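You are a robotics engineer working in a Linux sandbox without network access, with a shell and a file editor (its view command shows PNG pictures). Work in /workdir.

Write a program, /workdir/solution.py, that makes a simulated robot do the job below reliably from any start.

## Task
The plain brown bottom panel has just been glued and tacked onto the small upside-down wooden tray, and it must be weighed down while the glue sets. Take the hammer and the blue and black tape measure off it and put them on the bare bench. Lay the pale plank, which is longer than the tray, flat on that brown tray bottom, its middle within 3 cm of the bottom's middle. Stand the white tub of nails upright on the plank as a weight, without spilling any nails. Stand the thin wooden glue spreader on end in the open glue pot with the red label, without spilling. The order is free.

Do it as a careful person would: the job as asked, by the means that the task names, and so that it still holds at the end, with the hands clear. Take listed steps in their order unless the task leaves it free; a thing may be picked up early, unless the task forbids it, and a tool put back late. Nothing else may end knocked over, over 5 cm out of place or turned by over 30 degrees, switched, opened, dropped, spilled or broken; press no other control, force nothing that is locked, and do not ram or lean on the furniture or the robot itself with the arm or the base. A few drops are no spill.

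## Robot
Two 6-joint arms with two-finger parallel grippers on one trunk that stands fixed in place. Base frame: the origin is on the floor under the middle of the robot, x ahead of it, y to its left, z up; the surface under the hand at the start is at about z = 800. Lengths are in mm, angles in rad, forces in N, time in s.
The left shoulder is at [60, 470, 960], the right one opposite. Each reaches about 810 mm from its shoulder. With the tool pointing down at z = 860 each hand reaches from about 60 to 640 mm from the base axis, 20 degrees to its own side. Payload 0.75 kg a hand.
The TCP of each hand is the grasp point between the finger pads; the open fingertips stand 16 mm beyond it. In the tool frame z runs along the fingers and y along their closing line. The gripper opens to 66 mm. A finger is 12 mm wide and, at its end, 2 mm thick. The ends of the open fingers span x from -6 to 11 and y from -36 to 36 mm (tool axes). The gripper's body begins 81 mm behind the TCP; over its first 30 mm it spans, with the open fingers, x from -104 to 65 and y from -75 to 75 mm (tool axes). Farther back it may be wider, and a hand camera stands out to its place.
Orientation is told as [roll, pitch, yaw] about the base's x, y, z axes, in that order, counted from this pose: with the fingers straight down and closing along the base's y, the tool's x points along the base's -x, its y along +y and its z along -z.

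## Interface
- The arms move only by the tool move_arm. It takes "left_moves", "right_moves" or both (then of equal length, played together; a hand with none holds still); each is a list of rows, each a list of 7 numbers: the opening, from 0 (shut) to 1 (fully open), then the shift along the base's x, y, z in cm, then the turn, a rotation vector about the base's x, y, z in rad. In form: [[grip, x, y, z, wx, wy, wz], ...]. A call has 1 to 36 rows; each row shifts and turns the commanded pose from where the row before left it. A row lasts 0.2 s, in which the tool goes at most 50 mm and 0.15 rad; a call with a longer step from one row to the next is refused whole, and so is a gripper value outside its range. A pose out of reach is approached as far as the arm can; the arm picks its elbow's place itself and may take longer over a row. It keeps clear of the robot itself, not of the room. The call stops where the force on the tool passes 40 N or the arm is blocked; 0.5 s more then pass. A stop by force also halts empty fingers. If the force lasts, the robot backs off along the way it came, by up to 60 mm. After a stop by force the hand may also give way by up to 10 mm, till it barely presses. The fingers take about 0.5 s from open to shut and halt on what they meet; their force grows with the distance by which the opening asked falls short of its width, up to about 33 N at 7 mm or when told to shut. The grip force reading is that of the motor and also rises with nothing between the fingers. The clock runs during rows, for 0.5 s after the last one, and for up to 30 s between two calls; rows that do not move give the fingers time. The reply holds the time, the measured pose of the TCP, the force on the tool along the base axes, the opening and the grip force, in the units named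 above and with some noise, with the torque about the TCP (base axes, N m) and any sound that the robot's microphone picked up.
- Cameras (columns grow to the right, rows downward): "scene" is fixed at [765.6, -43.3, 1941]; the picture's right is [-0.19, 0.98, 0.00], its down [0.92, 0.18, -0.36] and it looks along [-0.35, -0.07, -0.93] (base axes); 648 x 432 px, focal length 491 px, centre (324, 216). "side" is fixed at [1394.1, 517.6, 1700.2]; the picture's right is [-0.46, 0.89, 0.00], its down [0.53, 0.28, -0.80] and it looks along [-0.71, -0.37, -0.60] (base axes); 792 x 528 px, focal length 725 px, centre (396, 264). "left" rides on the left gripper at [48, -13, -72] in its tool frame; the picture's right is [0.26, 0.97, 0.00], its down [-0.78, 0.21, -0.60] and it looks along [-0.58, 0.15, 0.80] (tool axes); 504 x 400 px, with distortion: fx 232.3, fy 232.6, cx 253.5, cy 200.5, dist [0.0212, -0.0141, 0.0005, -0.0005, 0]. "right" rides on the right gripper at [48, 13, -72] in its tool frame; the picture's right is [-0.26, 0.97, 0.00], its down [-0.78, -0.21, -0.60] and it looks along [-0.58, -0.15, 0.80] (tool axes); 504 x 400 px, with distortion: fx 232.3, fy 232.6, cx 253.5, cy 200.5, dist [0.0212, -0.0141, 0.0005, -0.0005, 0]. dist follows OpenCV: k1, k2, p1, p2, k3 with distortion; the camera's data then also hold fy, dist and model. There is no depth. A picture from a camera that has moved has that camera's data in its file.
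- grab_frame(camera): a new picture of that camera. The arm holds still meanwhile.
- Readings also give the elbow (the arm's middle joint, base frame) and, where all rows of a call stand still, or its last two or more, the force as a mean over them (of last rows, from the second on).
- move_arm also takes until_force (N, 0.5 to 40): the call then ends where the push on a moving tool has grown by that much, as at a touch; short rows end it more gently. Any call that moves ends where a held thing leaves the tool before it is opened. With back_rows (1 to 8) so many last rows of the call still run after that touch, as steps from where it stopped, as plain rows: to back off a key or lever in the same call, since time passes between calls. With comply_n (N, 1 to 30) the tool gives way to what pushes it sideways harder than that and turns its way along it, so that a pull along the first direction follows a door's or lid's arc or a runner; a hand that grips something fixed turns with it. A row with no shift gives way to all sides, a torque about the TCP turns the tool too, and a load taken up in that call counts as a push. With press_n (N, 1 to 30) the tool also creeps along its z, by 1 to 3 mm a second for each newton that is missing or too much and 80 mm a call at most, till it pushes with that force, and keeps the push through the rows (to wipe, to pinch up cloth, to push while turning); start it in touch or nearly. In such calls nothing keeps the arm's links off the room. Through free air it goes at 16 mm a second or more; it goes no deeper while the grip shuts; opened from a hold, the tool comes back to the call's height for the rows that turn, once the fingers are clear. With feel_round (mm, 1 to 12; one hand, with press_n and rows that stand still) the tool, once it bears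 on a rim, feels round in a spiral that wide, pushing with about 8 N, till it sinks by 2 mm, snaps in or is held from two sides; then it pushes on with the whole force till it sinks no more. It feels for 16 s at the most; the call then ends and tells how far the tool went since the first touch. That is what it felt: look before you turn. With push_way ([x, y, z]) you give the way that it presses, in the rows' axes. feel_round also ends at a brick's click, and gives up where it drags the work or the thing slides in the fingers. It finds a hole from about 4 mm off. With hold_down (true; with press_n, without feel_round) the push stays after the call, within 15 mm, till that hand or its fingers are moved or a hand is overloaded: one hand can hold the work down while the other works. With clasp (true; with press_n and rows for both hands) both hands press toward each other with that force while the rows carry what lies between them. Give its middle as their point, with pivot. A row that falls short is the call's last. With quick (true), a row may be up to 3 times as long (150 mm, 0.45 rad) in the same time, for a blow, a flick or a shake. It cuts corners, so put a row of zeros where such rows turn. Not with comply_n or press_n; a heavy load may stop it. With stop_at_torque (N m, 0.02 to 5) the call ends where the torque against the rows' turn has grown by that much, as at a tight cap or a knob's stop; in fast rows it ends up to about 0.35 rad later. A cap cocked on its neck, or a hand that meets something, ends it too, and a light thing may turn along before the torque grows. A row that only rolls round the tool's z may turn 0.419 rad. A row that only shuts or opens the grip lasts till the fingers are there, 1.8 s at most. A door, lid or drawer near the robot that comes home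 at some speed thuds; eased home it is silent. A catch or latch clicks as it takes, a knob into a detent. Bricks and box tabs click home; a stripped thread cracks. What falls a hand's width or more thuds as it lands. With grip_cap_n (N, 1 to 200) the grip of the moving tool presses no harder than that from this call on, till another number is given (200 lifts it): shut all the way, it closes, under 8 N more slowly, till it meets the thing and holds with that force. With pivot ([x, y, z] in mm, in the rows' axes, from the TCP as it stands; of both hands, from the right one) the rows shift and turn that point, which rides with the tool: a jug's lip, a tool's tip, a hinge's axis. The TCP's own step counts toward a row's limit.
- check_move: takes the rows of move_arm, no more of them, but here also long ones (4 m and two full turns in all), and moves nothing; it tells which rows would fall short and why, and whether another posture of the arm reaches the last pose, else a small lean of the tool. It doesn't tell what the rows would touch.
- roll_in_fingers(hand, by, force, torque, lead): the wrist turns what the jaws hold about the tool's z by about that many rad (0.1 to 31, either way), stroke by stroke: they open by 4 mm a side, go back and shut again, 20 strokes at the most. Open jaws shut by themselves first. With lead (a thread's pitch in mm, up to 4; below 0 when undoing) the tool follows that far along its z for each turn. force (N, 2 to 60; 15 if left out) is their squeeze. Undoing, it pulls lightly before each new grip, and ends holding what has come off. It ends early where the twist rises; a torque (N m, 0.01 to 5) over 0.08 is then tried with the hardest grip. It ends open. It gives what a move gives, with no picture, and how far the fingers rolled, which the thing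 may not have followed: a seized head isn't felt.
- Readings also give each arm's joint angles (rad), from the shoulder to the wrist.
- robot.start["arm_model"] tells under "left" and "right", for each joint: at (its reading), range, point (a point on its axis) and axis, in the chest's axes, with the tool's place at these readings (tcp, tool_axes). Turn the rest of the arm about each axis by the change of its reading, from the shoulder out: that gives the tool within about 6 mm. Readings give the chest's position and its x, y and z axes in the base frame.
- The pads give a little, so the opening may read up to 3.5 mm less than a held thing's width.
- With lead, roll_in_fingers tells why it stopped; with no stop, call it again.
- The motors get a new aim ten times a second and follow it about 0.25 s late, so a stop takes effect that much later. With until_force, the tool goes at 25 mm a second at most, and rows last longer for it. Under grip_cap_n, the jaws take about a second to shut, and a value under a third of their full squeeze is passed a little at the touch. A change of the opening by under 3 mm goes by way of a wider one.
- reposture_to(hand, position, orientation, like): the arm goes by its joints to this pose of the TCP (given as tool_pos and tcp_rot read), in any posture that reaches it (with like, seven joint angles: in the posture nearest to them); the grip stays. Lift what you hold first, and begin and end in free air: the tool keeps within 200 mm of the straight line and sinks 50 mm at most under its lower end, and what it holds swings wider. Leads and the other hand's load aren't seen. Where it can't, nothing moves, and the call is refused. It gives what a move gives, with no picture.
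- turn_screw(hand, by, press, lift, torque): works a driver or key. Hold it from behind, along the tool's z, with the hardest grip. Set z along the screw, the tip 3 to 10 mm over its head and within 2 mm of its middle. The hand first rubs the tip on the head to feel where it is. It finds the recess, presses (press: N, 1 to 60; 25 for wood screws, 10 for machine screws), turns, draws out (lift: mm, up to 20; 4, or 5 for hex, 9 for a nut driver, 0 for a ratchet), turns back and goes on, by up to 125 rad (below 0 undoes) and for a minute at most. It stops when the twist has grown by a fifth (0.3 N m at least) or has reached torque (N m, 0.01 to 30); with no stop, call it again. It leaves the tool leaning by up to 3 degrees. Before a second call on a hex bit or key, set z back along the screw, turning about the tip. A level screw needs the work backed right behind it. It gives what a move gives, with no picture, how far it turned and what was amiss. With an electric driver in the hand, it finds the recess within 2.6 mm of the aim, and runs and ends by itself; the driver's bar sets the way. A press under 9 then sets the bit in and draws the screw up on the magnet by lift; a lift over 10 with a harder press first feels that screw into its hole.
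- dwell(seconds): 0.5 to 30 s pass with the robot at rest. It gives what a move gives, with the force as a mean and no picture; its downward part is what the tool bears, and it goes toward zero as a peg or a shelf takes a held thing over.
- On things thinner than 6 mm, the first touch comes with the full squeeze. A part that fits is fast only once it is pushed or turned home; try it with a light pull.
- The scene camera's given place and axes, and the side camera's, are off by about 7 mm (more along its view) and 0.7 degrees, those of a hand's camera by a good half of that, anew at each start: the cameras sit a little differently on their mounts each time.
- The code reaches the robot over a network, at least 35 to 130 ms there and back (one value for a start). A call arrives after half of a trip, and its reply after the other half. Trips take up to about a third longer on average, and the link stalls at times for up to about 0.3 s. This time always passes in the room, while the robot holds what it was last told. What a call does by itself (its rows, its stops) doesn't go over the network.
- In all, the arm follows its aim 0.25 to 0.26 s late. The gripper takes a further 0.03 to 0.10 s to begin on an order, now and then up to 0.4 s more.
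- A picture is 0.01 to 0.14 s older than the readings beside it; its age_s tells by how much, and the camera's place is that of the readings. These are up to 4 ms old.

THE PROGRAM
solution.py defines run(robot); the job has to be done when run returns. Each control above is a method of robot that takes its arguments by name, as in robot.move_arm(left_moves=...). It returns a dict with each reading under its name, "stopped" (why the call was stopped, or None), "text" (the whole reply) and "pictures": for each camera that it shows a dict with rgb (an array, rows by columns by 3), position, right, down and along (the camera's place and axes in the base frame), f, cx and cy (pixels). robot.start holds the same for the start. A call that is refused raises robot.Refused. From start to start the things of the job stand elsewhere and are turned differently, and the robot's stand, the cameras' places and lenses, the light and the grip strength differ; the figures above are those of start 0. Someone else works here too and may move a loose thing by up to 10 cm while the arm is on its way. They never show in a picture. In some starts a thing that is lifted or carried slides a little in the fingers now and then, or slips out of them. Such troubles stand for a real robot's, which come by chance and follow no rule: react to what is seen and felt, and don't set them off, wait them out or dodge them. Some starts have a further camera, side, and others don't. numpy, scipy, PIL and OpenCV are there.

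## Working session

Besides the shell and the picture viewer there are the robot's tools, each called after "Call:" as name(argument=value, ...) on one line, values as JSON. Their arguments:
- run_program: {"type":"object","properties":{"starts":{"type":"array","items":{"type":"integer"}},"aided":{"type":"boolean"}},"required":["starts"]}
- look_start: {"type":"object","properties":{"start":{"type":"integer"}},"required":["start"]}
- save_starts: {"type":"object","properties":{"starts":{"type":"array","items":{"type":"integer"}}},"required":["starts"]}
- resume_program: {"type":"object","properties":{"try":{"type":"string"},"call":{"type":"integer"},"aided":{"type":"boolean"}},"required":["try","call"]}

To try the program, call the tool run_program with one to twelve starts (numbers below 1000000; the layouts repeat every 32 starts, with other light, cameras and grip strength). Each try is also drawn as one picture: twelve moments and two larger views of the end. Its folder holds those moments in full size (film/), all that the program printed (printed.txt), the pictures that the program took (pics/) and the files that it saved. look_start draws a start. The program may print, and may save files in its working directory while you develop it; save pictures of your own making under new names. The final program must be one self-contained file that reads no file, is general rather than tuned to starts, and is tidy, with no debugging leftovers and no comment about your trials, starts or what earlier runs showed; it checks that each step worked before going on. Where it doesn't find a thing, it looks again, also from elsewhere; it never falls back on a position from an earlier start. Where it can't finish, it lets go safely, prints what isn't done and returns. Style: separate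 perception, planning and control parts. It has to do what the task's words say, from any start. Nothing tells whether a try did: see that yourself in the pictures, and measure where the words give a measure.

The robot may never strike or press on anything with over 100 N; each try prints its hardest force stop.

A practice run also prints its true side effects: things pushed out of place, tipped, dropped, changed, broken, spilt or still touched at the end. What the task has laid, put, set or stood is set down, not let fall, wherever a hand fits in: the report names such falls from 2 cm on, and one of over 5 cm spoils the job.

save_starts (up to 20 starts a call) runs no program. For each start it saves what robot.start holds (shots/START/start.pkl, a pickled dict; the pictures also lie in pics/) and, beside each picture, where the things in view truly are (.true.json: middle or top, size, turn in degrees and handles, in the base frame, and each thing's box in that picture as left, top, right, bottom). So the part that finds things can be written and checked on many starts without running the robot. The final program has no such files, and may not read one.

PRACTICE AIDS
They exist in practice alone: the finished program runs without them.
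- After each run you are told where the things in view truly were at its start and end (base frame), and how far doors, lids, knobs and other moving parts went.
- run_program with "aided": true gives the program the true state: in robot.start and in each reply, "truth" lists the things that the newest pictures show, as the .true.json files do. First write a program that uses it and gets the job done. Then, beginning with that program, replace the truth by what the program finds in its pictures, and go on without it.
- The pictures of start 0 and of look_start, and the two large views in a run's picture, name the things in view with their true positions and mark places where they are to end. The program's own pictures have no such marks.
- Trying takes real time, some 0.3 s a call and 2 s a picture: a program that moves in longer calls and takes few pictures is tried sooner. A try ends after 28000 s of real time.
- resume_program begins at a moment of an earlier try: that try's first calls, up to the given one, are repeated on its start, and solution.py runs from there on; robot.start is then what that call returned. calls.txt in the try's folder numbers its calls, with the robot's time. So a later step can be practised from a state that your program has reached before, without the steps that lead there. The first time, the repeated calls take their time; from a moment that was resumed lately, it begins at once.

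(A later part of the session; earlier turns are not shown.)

Call:
run_program(starts=[2,10,3], aided=true)

```text
start 2: the program ran to its end; ended at 391 s after 245 calls; force stops 0; side effects: none; picture: runs/011_start2/film.png
truly, at the start (base frame, mm): tape measure middle [460.0, -205.0, 885.0], turned 90.0 degrees; concrete bench top [930.0, 10.0, 800.0], turned 90.0 degrees; hammer middle [535.0, -193.0, 863.0], turned 90.0 degrees; plank middle [267.0, -132.0, 810.0], turned 90.0 degrees; tray bottom middle [510.0, -145.0, 849.0], turned 90.0 degrees; nail tub middle [531.0, 139.0, 827.0], turned 142.0 degrees; glue spreader middle [407.0, 374.0, 805.0], turned 10.0 degrees; glue pot top [322.0, 202.0, 804.0], turned 63.0 degrees; glue pot middle [322.0, 202.0, 858.0], turned 63.0 degrees; tray frame middle [510.0, -145.0, 823.0], turned 90.0 degrees; twig middle [672.0, 156.0, 801.0], turned 29.0 degrees
truly, at the end (base frame, mm): tape measure middle [363.0, -229.0, 833.0], turned 93.0 degrees; concrete bench top [930.0, 10.0, 800.0], turned 90.0 degrees; hammer middle [383.0, -432.0, 811.0], turned 90.0 degrees; plank middle [514.0, -146.0, 862.0], turned 89.0 degrees; tray bottom middle [510.0, -145.0, 849.0], turned 90.0 degrees; nail tub middle [510.0, -144.0, 899.0], turned 101.0 degrees; glue spreader middle [301.0, 188.0, 906.0], turned -144.0 degrees; glue pot top [322.0, 202.0, 804.0], turned 63.0 degrees; timber block middle [350.0, 750.0, 822.0], turned 95.0 degrees; sanding block middle [310.0, -620.0, 815.0], turned 98.0 degrees; short slat middle [300.0, -1000.0, 806.0], turned 86.0 degrees
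.1   2.5 -12.7] open 13.4
[224 t356]    send l 5 [ -8.8   1.3 -16.6   0.3   2.5  -0.4] -> [ 450.7  378.7 1083. ] F [17.5 -2.3  4.6] open 13.4
[225 t362]    send l 29 [-151.9 -187.1    5.8   58.1  -74.   -25.5] -> [ 297.1  188.2 1094.9] F [  2.6 -15.9  -2.2] open 13.3
[226 t362]   locate FAILED
[227 t362] INSPECT 0.7413703203201294 change [ 1.2  1.4  5.1 -3.6  5.9  0.2] glue spre [ 325.  202. 1048.] 42 tilt 98.0 TRUE [318.0, 200.0, 1050.0] yaw -142.0 tilt 99 z [947.0, 1154.0]
[228 t364]    send l 7 [-1.4 -0.7  0.9 -5.8  5.9  4. ] -> [ 295.4  187.  1093.1] F [-0.7 -0.8 -8.6] open 13.3
[229 t365]    send l 1 [ 0.5  1.   2.3 -0.4  0.5  0.5] -> [ 295.   187.  1095.6] F [ 0.3 -0.4 -8.1] open 13.3
[230 t369]    send l 16 [  -0.6    2.4 -120.5    0.1    0.     0.5] -> [296.4 193.3 989.8] F [-0.2 -1.5  5.4] open 13.3
[231 t370]    send l 5 [ -0.6  -4.9 -21.5   2.2   0.5   0.1] -> [296.4 192.3 966.1] F [-2.9 10.7  3.2] open 13.3
[232 t371]    send l 1 [ 0.  0. -3.  0.  0.  0.] -> [296.3 192.  963.7] F [-3.3 10.3  3.8] open 13.3
[233 t372]    send l 1 [ 0.  0. -3.  0.  0.  0.] -> [296.4 190.9 960.9] F [-2.7  8.2  2.7] open 13.3
[234 t373]    send l 1 [ 0.  0. -3.  0.  0.  0.] -> [296.4 190.4 958.9] F [-0.8  6.1  4.1] open 13.3
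[235 t374]    send l 1 [ 0.  0. -3.  0.  0.  0.] -> [296.6 189.8 955.3] F [0.2 5.2 3.9] open 13.3
[236 t374]    send l 1 [ 0.  0. -3.  0.  0.  0.] -> [296.9 189.2 953.9] F [-0.1 -0.8  8.3] open 13.3
[237 t375]    send l 1 [ 0.  0. -3.  0.  0.  0.] -> [297.4 189.  953.8] F [ 0.1 -2.7 11.1] open 13.3
[238 t376]    send l 1 [ 0.  0. -3.  0.  0.  0.] -> [297.8 188.6 953.4] F [-1.8  0.6 14.6] open 13.3
[238 t376] LOWERED [ 2.   0.5 -5.9  0.1 -0.7 -0. ] glue spre [320. 199. 903.] 5
[239 t377]    send l 2 [0. 0. 0. 0. 0. 0.] -> [297.3 188.  946.8] F [-0.1 -2.2  5.5] open 40.4
[240 t379]    send l 6 [-34.5 -23.8  15.9   0.1   0.   -0.1] -> [263.3 167.4 960. ] F [-1.6 14.2  1.6] open 40.4
[241 t379]   learn l [-1.8 -2.3  5.2  1.8 -1.3 -0.4] left over [-0.2 -0.3 -0.4  0.1 -0.1 -0. ]
[242 t381]    send l 7 [  1.8  -1.4 150.3   0.1  -0.3  -0.8] -> [ 262.1  159.7 1095.9] F [ 0.8 -2.  -8.4] open 65.9
[243 t382]    send l 2 [ 0.6  6.9 13.9 -2.5 -0.5 -0. ] -> [ 261.1  166.3 1111.9] F [  0.6 -12.   -0.8] open 65.9
[244 t390]    send l 34 [-132.5  607.2   11.4  -44.9  -43.2  203.1] -> [ 132.1  778.  1120.8] F [ 0.9  1.7 -6.6] open 65.9
[245 t391]    send l 2 [-2.1 -7.9 -0.6  1.6 -1.2 -1.9] -> [ 130.5  770.8 1124.5] F [ 4.7 14.5  9.9] open 65.9
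[245 t391] cpu 63

start 10: the program ran to its end; ended at 339 s after 195 calls; force stops 0; side effects: none; picture: runs/011_start10/film.png
truly, at the start (base frame, mm): tape measure middle [412.0, -100.0, 885.0], turned 90.0 degrees; concrete bench top [930.0, 10.0, 800.0], turned 90.0 degrees; hammer middle [488.0, -88.0, 863.0], turned 90.0 degrees; plank middle [271.0, -151.0, 810.0], turned 90.0 degrees; tray bottom middle [462.0, -40.0, 849.0], turned 90.0 degrees; nail tub middle [488.0, 174.0, 827.0], turned -11.0 degrees; glue spreader middle [365.0, 349.0, 805.0], turned -142.0 degrees; glue pot top [311.0, 205.0, 804.0], turned -142.0 degrees; glue pot middle [311.0, 205.0, 858.0], turned -142.0 degrees; tray frame middle [462.0, -40.0, 823.0], turned 90.0 degrees
truly, at the end (base frame, mm): tape measure middle [537.0, -276.0, 833.0], turned 71.0 degrees; hammer middle [396.0, -362.0, 811.0], turned 90.0 degrees; plank middle [457.0, -32.0, 864.0], turned 119.0 degrees; tray bottom middle [462.0, -40.0, 849.0], turned 90.0 degrees; nail tub middle [462.0, -42.0, 901.0], turned 0.0 degrees; glue spreader middle [320.0, 221.0, 897.0], turned 50.0 degrees; glue pot top [311.0, 205.0, 804.0], turned -142.0 degrees; timber block middle [350.0, 750.0, 822.0], turned 95.0 degrees; sanding block middle [310.0, -620.0, 815.0], turned 98.0 degrees; short slat middle [300.0, -1000.0, 806.0], turned 86.0 degrees
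099.1] F [-2.7  0.   1.7] open 13.2
[173 t313]    send l 1 [ -1.3  -1.8 -14.3   0.1  -0.5  -0.6] -> [ 313.7  232.7 1087.6] F [1.6 0.6 4.6] open 13.2
[174 t313]   locate FAILED
[175 t313] INSPECT 0.8067933917045593 change [-4.   0.6  3.8  0.   0.3 -0.4] glue spre [ 301.  212. 1043.] -121 tilt 90.9 TRUE [310.0, 211.0, 1055.0] yaw 58.0 tilt 96 z [951.0, 1158.0]
[176 t314]    send l 1 [ 0.7  3.1  1.7  0.8 -0.5  0. ] -> [ 312.3  233.6 1084.1] F [ 3.2 -0.2 -0.9] open 13.2
[177 t315]    send l 1 [ 2.1  2.2  5.2 -0.1 -0.6  0.5] -> [ 314.5  236.2 1084. ] F [ 1.4 -1.1 -5.7] open 13.2
[178 t316]    send l 1 [-0.1 -0.5  5.3 -0.4 -1.  -0.2] -> [ 315.2  236.5 1086.7] F [-0.3 -0.9 -9.2] open 13.2
[179 t319]    send l 16 [  -3.5    0.6 -117.4    0.2   -0.6   -1.1] -> [313.8 235.7 981. ] F [2.9 0.5 5.9] open 13.2
[180 t321]    send l 5 [  0.1   0.3 -18.7   0.8   1.8  -0.1] -> [312.6 236.  962.7] F [0.9 1.8 4.4] open 13.2
[181 t322]    send l 1 [ 0.  0. -3.  0.  0.  0.] -> [312.7 236.  959.3] F [-0.6  1.4  5.1] open 13.2
[182 t322]    send l 1 [ 0.  0. -3.  0.  0.  0.] -> [312.9 235.7 955.8] F [-4.2  1.9  3.9] open 13.2
[183 t323]    send l 1 [ 0.  0. -3.  0.  0.  0.] -> [312.9 235.9 953.6] F [-0.9  1.9  5.3] open 13.2
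[184 t324]    send l 1 [ 0.  0. -3.  0.  0.  0.] -> [313.1 235.8 950.1] F [-1.   2.   3.9] open 13.2
[185 t325]    send l 1 [ 0.  0. -3.  0.  0.  0.] -> [312.9 235.6 946.7] F [-1.3  1.9  5.3] open 13.2
[186 t326]    send l 1 [ 0.  0. -3.  0.  0.  0.] -> [312.9 235.4 943.4] F [-1.   1.7  5.5] open 13.2
[187 t326]    send l 1 [ 0.  0. -3.  0.  0.  0.] -> [313.  235.5 941.1] F [-1.   1.3  5.7] open 13.2
[188 t327]    send l 1 [ 0.  0. -3.  0.  0.  0.] -> [312.8 235.2 937.7] F [-3.7  1.3  5.4] open 13.2
[189 t328]    send l 1 [ 0.  0. -3.  0.  0.  0.] -> [313.3 235.5 936.9] F [-5.1  1.7  9.7] open 13.2
[190 t329]    send l 1 [ 0.  0. -3.  0.  0.  0.] -> [314.4 234.8 936.4] F [-4.6  3.4 15.5] open 13.3
[190 t329] LOWERED [  0.1  -1.  -16.8  -0.4   0.3   0.5] glue spre [302. 215. 892.] -124
[191 t330]    send l 2 [0. 0. 0. 0. 0. 0.] -> [312.9 235.6 931. ] F [-6.2  1.6  5.8] open 40.4
[192 t332]    send l 6 [18.1 40.4  3.3  0.   0.1  0.1] -> [329.  275.3 932.5] F [-11.6  -1.6   4.5] open 40.4
[193 t332]   locate FAILED
[194 t338]    send l 22 [-198.9  497.   193.6   74.7  -36.    25.7] -> [ 137.6  771.7 1110.7] F [ 0.6  0.2 -8.2] open 66.1
[195 t338]    send l 2 [-7.7 -1.7  9.5  2.3 -0.1  0.3] -> [ 128.1  770.7 1121.8] F [ 2.8  6.1 -0.4] open 66.1
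[195 t338] cpu 64

start 3: the program ran to its end; ended at 332 s after 209 calls; force stops 0; side effects: none; picture: runs/011_start3/film.png
truly, at the start (base frame, mm): tape measure middle [414.0, -32.0, 885.0], turned 96.0 degrees; concrete bench top [930.0, 60.0, 800.0], turned 90.0 degrees; hammer middle [499.0, -38.0, 863.0], turned 90.0 degrees; plank middle [264.0, 73.0, 810.0], turned 90.0 degrees; tray bottom middle [474.0, 10.0, 849.0], turned 90.0 degrees; nail tub middle [527.0, 264.0, 827.0], turned 78.0 degrees; glue spreader middle [423.0, 532.0, 805.0], turned -91.0 degrees; glue pot top [357.0, 253.0, 804.0], turned -34.0 degrees; glue pot middle [357.0, 253.0, 858.0], turned -34.0 degrees; tray frame middle [474.0, 10.0, 823.0], turned 90.0 degrees; twig middle [636.0, 311.0, 801.0], turned 29.0 degrees; glue pot lid middle [650.0, 450.0, 805.0], turned 90.0 degrees
truly, at the end (base frame, mm): tape measure middle [446.0, -265.0, 833.0], turned 96.0 degrees; hammer middle [368.0, -289.0, 811.0], turned 90.0 degrees; plank middle [476.0, 8.0, 862.0], turned 90.0 degrees; tray bottom middle [473.0, 9.0, 849.0], turned 90.0 degrees; nail tub middle [475.0, 8.0, 899.0], turned 65.0 degrees; glue spreader middle [358.0, 277.0, 905.0], turned 86.0 degrees; glue pot top [357.0, 253.0, 804.0], turned -34.0 degrees; timber block middle [350.0, 800.0, 822.0], turned 95.0 degrees; sanding block middle [310.0, -570.0, 815.0], turned 98.0 degrees; short slat middle [300.0, -950.0, 806.0], turned 86.0 degrees; short slat middle [370.0, -955.0, 806.0], turned 93.0 degrees
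] open 13.4
[188 t309]    send l 2 [ 3.8 -2.7 -4.6 -0.3 -1.8 -1.3] -> [ 350.8  261.9 1115.3] F [ 0.  -0.1  5.6] open 13.4
[189 t310]    send l 2 [  2.3  -1.  -22.7   0.2   1.1  -0.1] -> [ 352.4  261.9 1092.7] F [1.3 0.4 5.8] open 13.4
[190 t310]   learn l [11.3 -8.3  8.6 -3.   1.1  0.2] left over [ 1.9  0.6  0.9  0.   0.2 -0.2]
[191 t310] INSPECT 0.6666670441627502 change [-4.2  1.7  5.8 -0.6 -1.1  0.2] glue spre [ 359.  242. 1040.] 111 tilt 89.2 TRUE [354.0, 260.0, 1046.0] yaw 27.0 tilt 90 z [942.0, 1149.0]
[192 t311]    send l 1 [ 1.1  0.7  4.5 -0.7 -0.2  0.2] -> [ 353.3  264.2 1094.6] F [-7.9 -0.4 -3.4] open 13.4
[193 t312]    send l 1 [ 0.8  0.2  4.4 -0.2 -0.4  0.2] -> [ 354.2  264.  1095.8] F [-7.4  4.  -4.6] open 13.4
[194 t313]    send l 1 [-0.2  0.4  3.1 -0.2 -0.4 -0. ] -> [ 355.1  264.1 1097.9] F [-6.2 -1.2 -5.5] open 13.4
[195 t316]    send l 16 [  -4.8   -0.7 -119.3   -0.2    0.2   -1.3] -> [355.5 265.6 987.9] F [0.9 2.2 5.9] open 13.4
[196 t317]    send l 2 [ -1.9  -1.2 -15.9   0.4   0.9  -0.1] -> [353.2 263.1 971.1] F [1.6 1.8 5. ] open 13.4
[197 t318]    send l 1 [ 0.  0. -3.  0.  0.  0.] -> [354.  262.8 968.5] F [0.7 0.7 6.6] open 13.4
[198 t319]    send l 1 [ 0.  0. -3.  0.  0.  0.] -> [353.5 262.9 966.5] F [1.  0.6 6.6] open 13.4
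[199 t320]    send l 1 [ 0.  0. -3.  0.  0.  0.] -> [354.  262.7 963. ] F [ 1.  -0.7  7.1] open 13.4
[200 t320]    send l 1 [ 0.  0. -3.  0.  0.  0.] -> [354.2 262.7 960.5] F [1.  1.  6.2] open 13.4
[201 t321]    send l 1 [ 0.  0. -3.  0.  0.  0.] -> [354.9 262.7 956.7] F [1.6 0.4 6.6] open 13.4
[202 t322]    send l 1 [ 0.  0. -3.  0.  0.  0.] -> [355.3 262.6 955.3] F [0.7 0.7 9.1] open 13.4
[203 t322]    send l 1 [ 0.  0. -3.  0.  0.  0.] -> [356.  262.6 955.1] F [ 0.3 -2.1 11. ] open 13.4
[204 t323]    send l 1 [ 0.  0. -3.  0.  0.  0.] -> [357.1 262.1 954.7] F [-0.1 -0.3 14.8] open 13.5
[204 t323] LOWERED [ 3.1 -2.3 -8.2 -0.9 -0.4  1. ] glue spre [364. 239. 901.] -63
[205 t324]    send l 2 [0. 0. 0. 0. 0. 0.] -> [354.8 263.5 947.3] F [ 1.4 -1.5  4.7] open 40.4
[206 t326]    send l 6 [-13.1  37.8  21.4   0.2   0.2   0.2] -> [342.3 299.9 962.7] F [11.4 -2.2 -5.8] open 40.4
[207 t327]    send l 1 [-1.   0.5  6.4 -0.1 -0.8  0.2] -> [340.2 301.1 968.7] F [10.9  0.1 -5. ] open 40.4
[208 t327]   learn l [13.6 -7.8  7.5 -3.1  0.1  1.6] left over [-0.1  0.2 -0.4 -0.1 -0.  -0. ]
[209 t332]    send l 21 [-212.8  473.   163.4   69.8   -4.3  -17.4] -> [ 130.   770.  1124.3] F [ -2.4 -11.5  -9.2] open 66.1
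[209 t332] cpu 56
```

View /workdir/runs/011_start2/film.png

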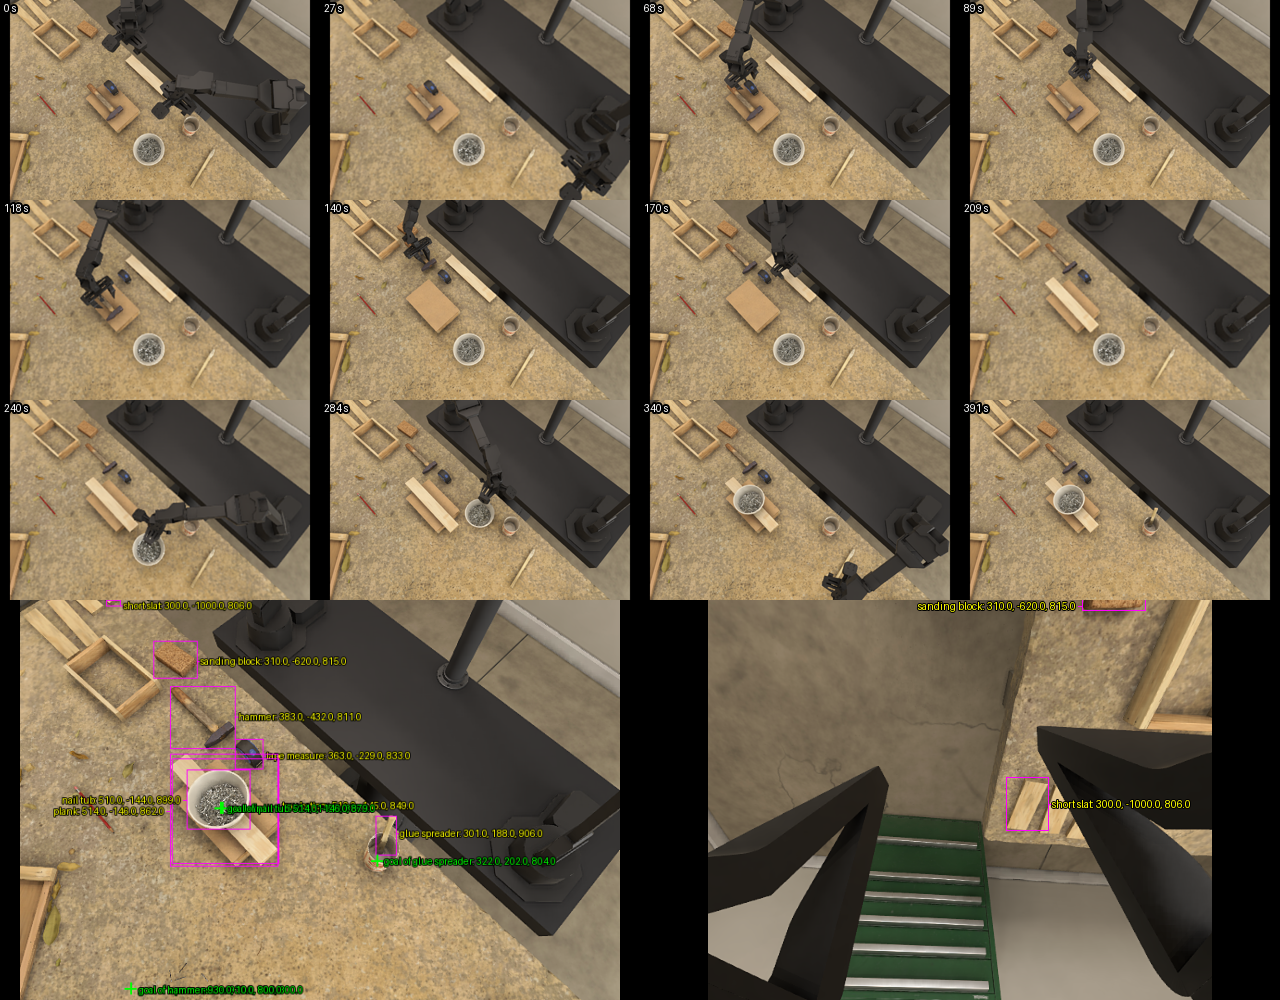

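```bash
cd /workdir/runs; grep -v -E "send|track" 011_start2/printed.txt | cut -c1-210; grep -h -E "INSPECT|TAKEN|LOWERED|FAILED" 011_start10/printed.txt | cut -c1-200
```

```text
[7 t14] find ['tray [ 506. -150.  826.] 90', 'plank [ 259. -136.  810.] 90', 'nail tub [528. 137. 827.] 0', 'tape meas [ 456. -210.  886.] 89', 'hammer [ 533. -198.  864.] -89', 'glue pot [319. 198. 858.] 0', '
[10 t28]   mount [ 0.7 -0.7  0.7  0.1  0.1 -0. ]
[10 t28]   learn l [-4.4 -0.1  1.2  1.2  1.4 -1.2] left over [ 0. -0.  0.  0.  0. -0.]
[12 t32]   learn l [-4.4  0.5  1.3  1.5  1.2 -1.1] left over [ 0.  -0.   0.2  0.   0.  -0. ]
[15 t41]   mount [-2.5 -0.3 -0.1  0.2  0.  -0.3]
[15 t41]   learn r [-5.1 -9.7  2.4 -4.   0.   0.1] left over [-0.  0. -0. -0. -0. -0.]
[17 t44]   learn r [-4.7 -8.7  0.2 -3.8 -0.7 -0.3] left over [-0.2  0.  -0.3 -0.  -0.  -0. ]
[18 t50] find ['tray [ 507. -150.  826.] 90', 'plank [ 262. -136.  810.] 90', 'nail tub [527. 137. 827.] 0', 'tape meas [ 457. -207.  886.] 91', 'hammer [ 532. -196.  864.] -90', 'glue pot [317. 199. 858.] 0', 
[18 t50] PLAN tape measure ('right', np.float64(1.3), 'tips', array([ 0., -0., 27.]), 'z', array([  0.,   0., -10.]), 'direct', True)
[21 t68]   learn r [-3.1 -4.5 -1.3 -3.7 -2.1  0.7] left over [-0.   0.1 -0.1 -0.1 -0.  -0. ]
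[33 t82] TAKEN tape measure open 31.6 grip 32.9
[34 t82]   learn r [-3.1 -4.7 -1.4 -3.7 -2.   1.1] left over [-0.1  0.  -0.  -0.  -0.1  0. ]
[34 t82] INSPECT 0.7839941382408142 change [-3.4 -1.5  2.9  1.5  9.5  0.4] tape meas [ 459. -214.  907.] 89 tilt 9.6 TRUE [464.0, -205.0, 909.0] yaw 90.0 tilt 1 z [875.0, 943.0]
[39 t88]   locate FAILED
[40 t88] INSPECT 0.7572070956230164 change [-0.3 -0.2  0.3  0.2  1.6  0.2] tape meas [ 353. -238.  853.] 91 tilt 1.2 TRUE [358.0, -229.0, 855.0] yaw 92.0 tilt 10 z [815.0, 894.0]
[47 t94] LOWERED [ 0.9  1.3  3.2  0.  -0.6  0.4] tape meas [ 356. -234.  837.] 92
[51 t99]   learn r [-0.8 -4.6  0.4 -3.  -2.7  1.8] left over [-0.1 -0.1 -0.1 -0.  -0.   0. ]
[54 t107] PLAN hammer ('right', np.float64(2.9), 'tips', array([26. ,  0. ,  4.2]), 'z', array([-3.4, -0. , -9.4]), 'direct', True)
[56 t118]   learn r [-5.4 -3.3 -5.3 -3.9 -1.5  0.7] left over [ 0.  0.  0. -0.  0. -0.]
[67 t131] TAKEN hammer open 24.7 grip 32.4
[68 t131]   locate FAILED
[68 t131] INSPECT 0.7705478668212891 change [-2.2 -1.2 -0.4  3.4 -1.   0.9] hammer [ 533. -197.  878.] -90 tilt 4.0 TRUE [535.0, -192.0, 878.0] yaw 90.0 tilt 0 z [865.0, 890.0]
[73 t140]   locate FAILED
[74 t140] INSPECT 0.6781526207923889 change [ 0.   0.   0.1  0.2 -0.6 -0. ] hammer [ 377. -438.  836.] -90 tilt 0.5 TRUE [380.0, -433.0, 834.0] yaw 90.0 tilt 4 z [816.0, 851.0]
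[83 t147] LOWERED [ 1.8  1.3 -1.3  1.3 -0.6  0. ] hammer [ 380. -437.  809.] -90
[87 t152]   locate FAILED
[90 t157] PLAN plank ('right', np.float64(1.8), 'tips', array([ 0. , -0. ,  5.7]), 'z', array([ 1.7,  0.7, -9.8]), 'direct', True)
[94 t169]   learn r [-6.6 -4.2 -3.4 -2.5 -2.3  2.3] left over [-0.4  0.1  0.1 -0.1 -0.1 -0.1]
[103 t180] TAKEN plank open 53.9 grip 32.6
[104 t180]   learn r [-6.8 -3.8 -4.3 -2.4 -2.2  2.5] left over [ 0.   0.2 -0.3 -0.  -0.  -0. ]
[104 t180] INSPECT 0.5820541381835938 change [-3.5  1.6 -3.6 -0.4 -0.   1.1] plank [ 261. -131.  836.] 89 tilt 4.8 TRUE [269.0, -131.0, 834.0] yaw 90.0 tilt 1 z [822.0, 846.0]
[109 t187]   locate FAILED
[110 t187] INSPECT 0.7028182744979858 change [ 1.2  0.1 -0.3 -8.3 -0.9  0.9] plank [ 508. -150.  890.] 91 tilt 8.0 TRUE [513.0, -148.0, 887.0] yaw 91.0 tilt 5 z [872.0, 903.0]
[120 t197] LOWERED [-0.2  0.7  8.7  0.9 -1.1 -0.2] plank [ 506. -149.  871.] 90
[124 t201]   learn r [-5.5 -1.3 -2.4 -3.3 -1.7  1.1] left over [0.  0.1 0.  0.  0.  0. ]
[127 t209] PLAN nail tub ('left', np.float64(1.3), 'tips', array([-59.5, -15.9,  27. ]), 'z', array([ 2.1,  0.6, -9.8]), 'direct', False)
[129 t227]   learn l [-3.1  0.3 -0.2  2.1  0.3 -1.2] left over [ 0.1 -0.   0.1  0.   0.   0. ]
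[140 t240] TAKEN nail tub open 2.5 grip 32.4
[141 t240]   locate FAILED
[141 t240] INSPECT 0.6263787746429443 change [ 2.2 -1.1  7.8  1.4 -2.2 -0.3] nail tub [529. 137. 844.] -0 tilt 2.7 TRUE [532.0, 140.0, 853.0] yaw 144.0 tilt 1 z [825.0, 882.0]
[147 t248]   locate FAILED
[148 t248] INSPECT 0.6816782951354979 change [ 1.6 -0.5  0.4 -0.9  0.9  1.8] nail tub [369.  49. 858.] -16 tilt 1.1 TRUE [373.0, 52.0, 866.0] yaw 130.0 tilt 2 z [836.0, 896.0]
[161 t258] LOWERED [ 1.  -1.2 -8.1 -0.7 -0.4 -0.1] nail tub [371.  48. 819.] -15
[165 t263]   locate FAILED
[168 t272] PLAN nail tub ('right', np.float64(0.1), 'tips', array([-53.3, -30.8,  27. ]), 'z', array([ 1.9,  1.1, -9.8]), 'direct', True)
[170 t283]   learn r [-4.4 -0.3 -1.4 -1.9 -3.3  1. ] left over [ 0.2 -0.1  0.4 -0.1  0.1  0. ]
[181 t295] TAKEN nail tub open 2.7 grip 33.3
[182 t295]   locate FAILED
[182 t295] INSPECT 0.7091075778007507 change [-0.4  0.  -2.9 -5.2  3.   1.6] nail tub [373.  47. 846.] -17 tilt 6.0 TRUE [377.0, 50.0, 853.0] yaw 128.0 tilt 1 z [825.0, 882.0]
[185 t302]   locate FAILED
[186 t302] INSPECT 0.6318215727806091 change [-3.  -0.9  7.9 -0.6 -2.   2.5] nail tub [ 510. -145.  918.] -47 tilt 2.4 TRUE [511.0, -142.0, 928.0] yaw 100.0 tilt 8 z [889.0, 967.0]
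[202 t316] LOWERED [-0.9  1.5 -5.7  1.6 -1.3  0.3] nail tub [ 509. -147.  894.] -45
[206 t320]   locate FAILED
[209 t328] PLAN glue spreader ('left', np.float64(1.8), 'tips', array([-42. ,  -0. ,   4.2]), 'z', array([ 3.3,  0.8, -9.4]), 'direct', True)
[211 t340]   learn l [-4.1  0.6  1.3  1.   1.3 -2. ] left over [ 0.1  0.1  0.   0.   0.  -0. ]
[221 t350] TAKEN glue spreader open 13.4 grip 32.7
[222 t350]   locate FAILED
[222 t350] INSPECT 0.5199092626571655 change [-4.8  1.8  4.5 -0.2 -5.3  1.5] glue spre [402. 358. 828.] -158 tilt 6.0 TRUE [410.0, 362.0, 829.0] yaw 24.0 tilt 2 z [823.0, 834.0]
[226 t362]   locate FAILED
[227 t362] INSPECT 0.7413703203201294 change [ 1.2  1.4  5.1 -3.6  5.9  0.2] glue spre [ 325.  202. 1048.] 42 tilt 98.0 TRUE [318.0, 200.0, 1050.0] yaw -142.0 tilt 99 z [947.0, 1154.0]
[238 t376] LOWERED [ 2.   0.5 -5.9  0.1 -0.7 -0. ] glue spre [320. 199. 903.] 5
[241 t379]   learn l [-1.8 -2.3  5.2  1.8 -1.3 -0.4] left over [-0.2 -0.3 -0.4  0.1 -0.1 -0. ]
[245 t391] cpu 63
[30 t81] TAKEN tape measure open 31.7 grip 31.0
[31 t81] INSPECT 0.7673885226249695 change [ 1.9  0.1 -3.4  3.3  8.2 -2.4] tape meas [ 412. -100.  910.] 92 tilt 8.7 TRUE [412.0, -99.0, 909.0] yaw 90.0 tilt 1 z [875.0, 943.0]
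[36 t90]   locate FAILED
[37 t90] INSPECT 0.7061800360679626 change [-0.1 -0.2  0.2  0.1  0.7  0. ] tape meas [ 539. -283.  859.] 74 tilt 0.7 TRUE [540.0, -279.0, 858.0] yaw 72.0 tilt 9 z [819.0, 898.0]
[44 t96] LOWERED [-0.1  1.2  3.8 -0.2 -0.2  0.4] tape meas [ 535. -279.  837.] 75
[64 t135] TAKEN hammer open 24.5 grip 31.0
[65 t135]   locate FAILED
[65 t135] INSPECT 0.7435468435287476 change [-2.1 -1.  -1.5  1.3 -0.6  0.3] hammer [490. -85. 884.] -90 tilt 1.4 TRUE [488.0, -87.0, 882.0] yaw 90.0 tilt 0 z [870.0, 894.0]
[69 t143]   locate FAILED
[70 t143] INSPECT 0.6895495653152466 change [-0.  -0.3 -0.7  1.1 -0.7  0.4] hammer [ 392. -364.  836.] -89 tilt 1.3 TRUE [393.0, -363.0, 833.0] yaw 90.0 tilt 2 z [818.0, 847.0]
[76 t148] LOWERED [ 1.   0.8  1.4  0.6 -0.2 -0.4] hammer [ 394. -363.  812.] -90
[80 t153]   locate FAILED
[88 t189]   locate FAILED
[100 t202] TAKEN plank open 53.4 grip 31.2
[101 t202]   locate FAILED
[101 t202] INSPECT 0.5223100781440735 change [-0.2 -2.2 -4.4 -0.7 -0.6 -1. ] plank [ 260. -155.  840.] 91 tilt 1.1 TRUE [273.0, -153.0, 835.0] yaw 90.0 tilt 2 z [818.0, 852.0]
[106 t209] INSPECT 0.7316434979438782 change [-1.  -0.1  0.4  1.1  0.1 -0.6] plank [467. -43. 904.] 120 tilt 1.7 TRUE [467.0, -35.0, 899.0] yaw 119.0 tilt 3 z [882.0, 917.0]
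[113 t216] LOWERED [-1.4 -1.8 12.1 -0.8 -0.1 -0.1] plank [459. -38. 874.] 119
[133 t252] TAKEN nail tub open 3.0 grip 31.4
[134 t252]   locate FAILED
[134 t252] INSPECT 0.7986308336257935 change [ 1.4  1.9 -0.   3.7 -0.6  0.2] nail tub [485. 182. 851.] 1 tilt 3.3 TRUE [486.0, 175.0, 851.0] yaw -13.0 tilt 2 z [821.0, 882.0]
[139 t260] INSPECT 0.8313415050506592 change [-0.6  0.2 -0.2 -0.6 -0.1  0.4] nail tub [458. -39. 927.] 13 tilt 0.5 TRUE [460.0, -44.0, 926.0] yaw 1.0 tilt 1 z [897.0, 955.0]
[147 t267] LOWERED [ 0.6  0.4  2.2 -0.2 -0.3  0.2] nail tub [460. -38. 902.] 14
[167 t301] TAKEN glue spreader open 13.2 grip 31.0
[168 t301]   locate FAILED
[168 t301] INSPECT 0.5753776431083679 change [-0.3  2.4  4.5 -6.1 -5.7  2.7] glue spre [371. 370. 828.] 36 tilt 8.9 TRUE [364.0, 350.0, 829.0] yaw -142.0 tilt 0 z [824.0, 834.0]
[174 t313]   locate FAILED
[175 t313] INSPECT 0.8067933917045593 change [-4.   0.6  3.8  0.   0.3 -0.4] glue spre [ 301.  212. 1043.] -121 tilt 90.9 TRUE [310.0, 211.0, 1055.0] yaw 58.0 tilt 96 z [951.0, 1158.0]
[190 t329] LOWERED [  0.1  -1.  -16.8  -0.4   0.3   0.5] glue spre [302. 215. 892.] -124
[193 t332]   locate FAILED
```

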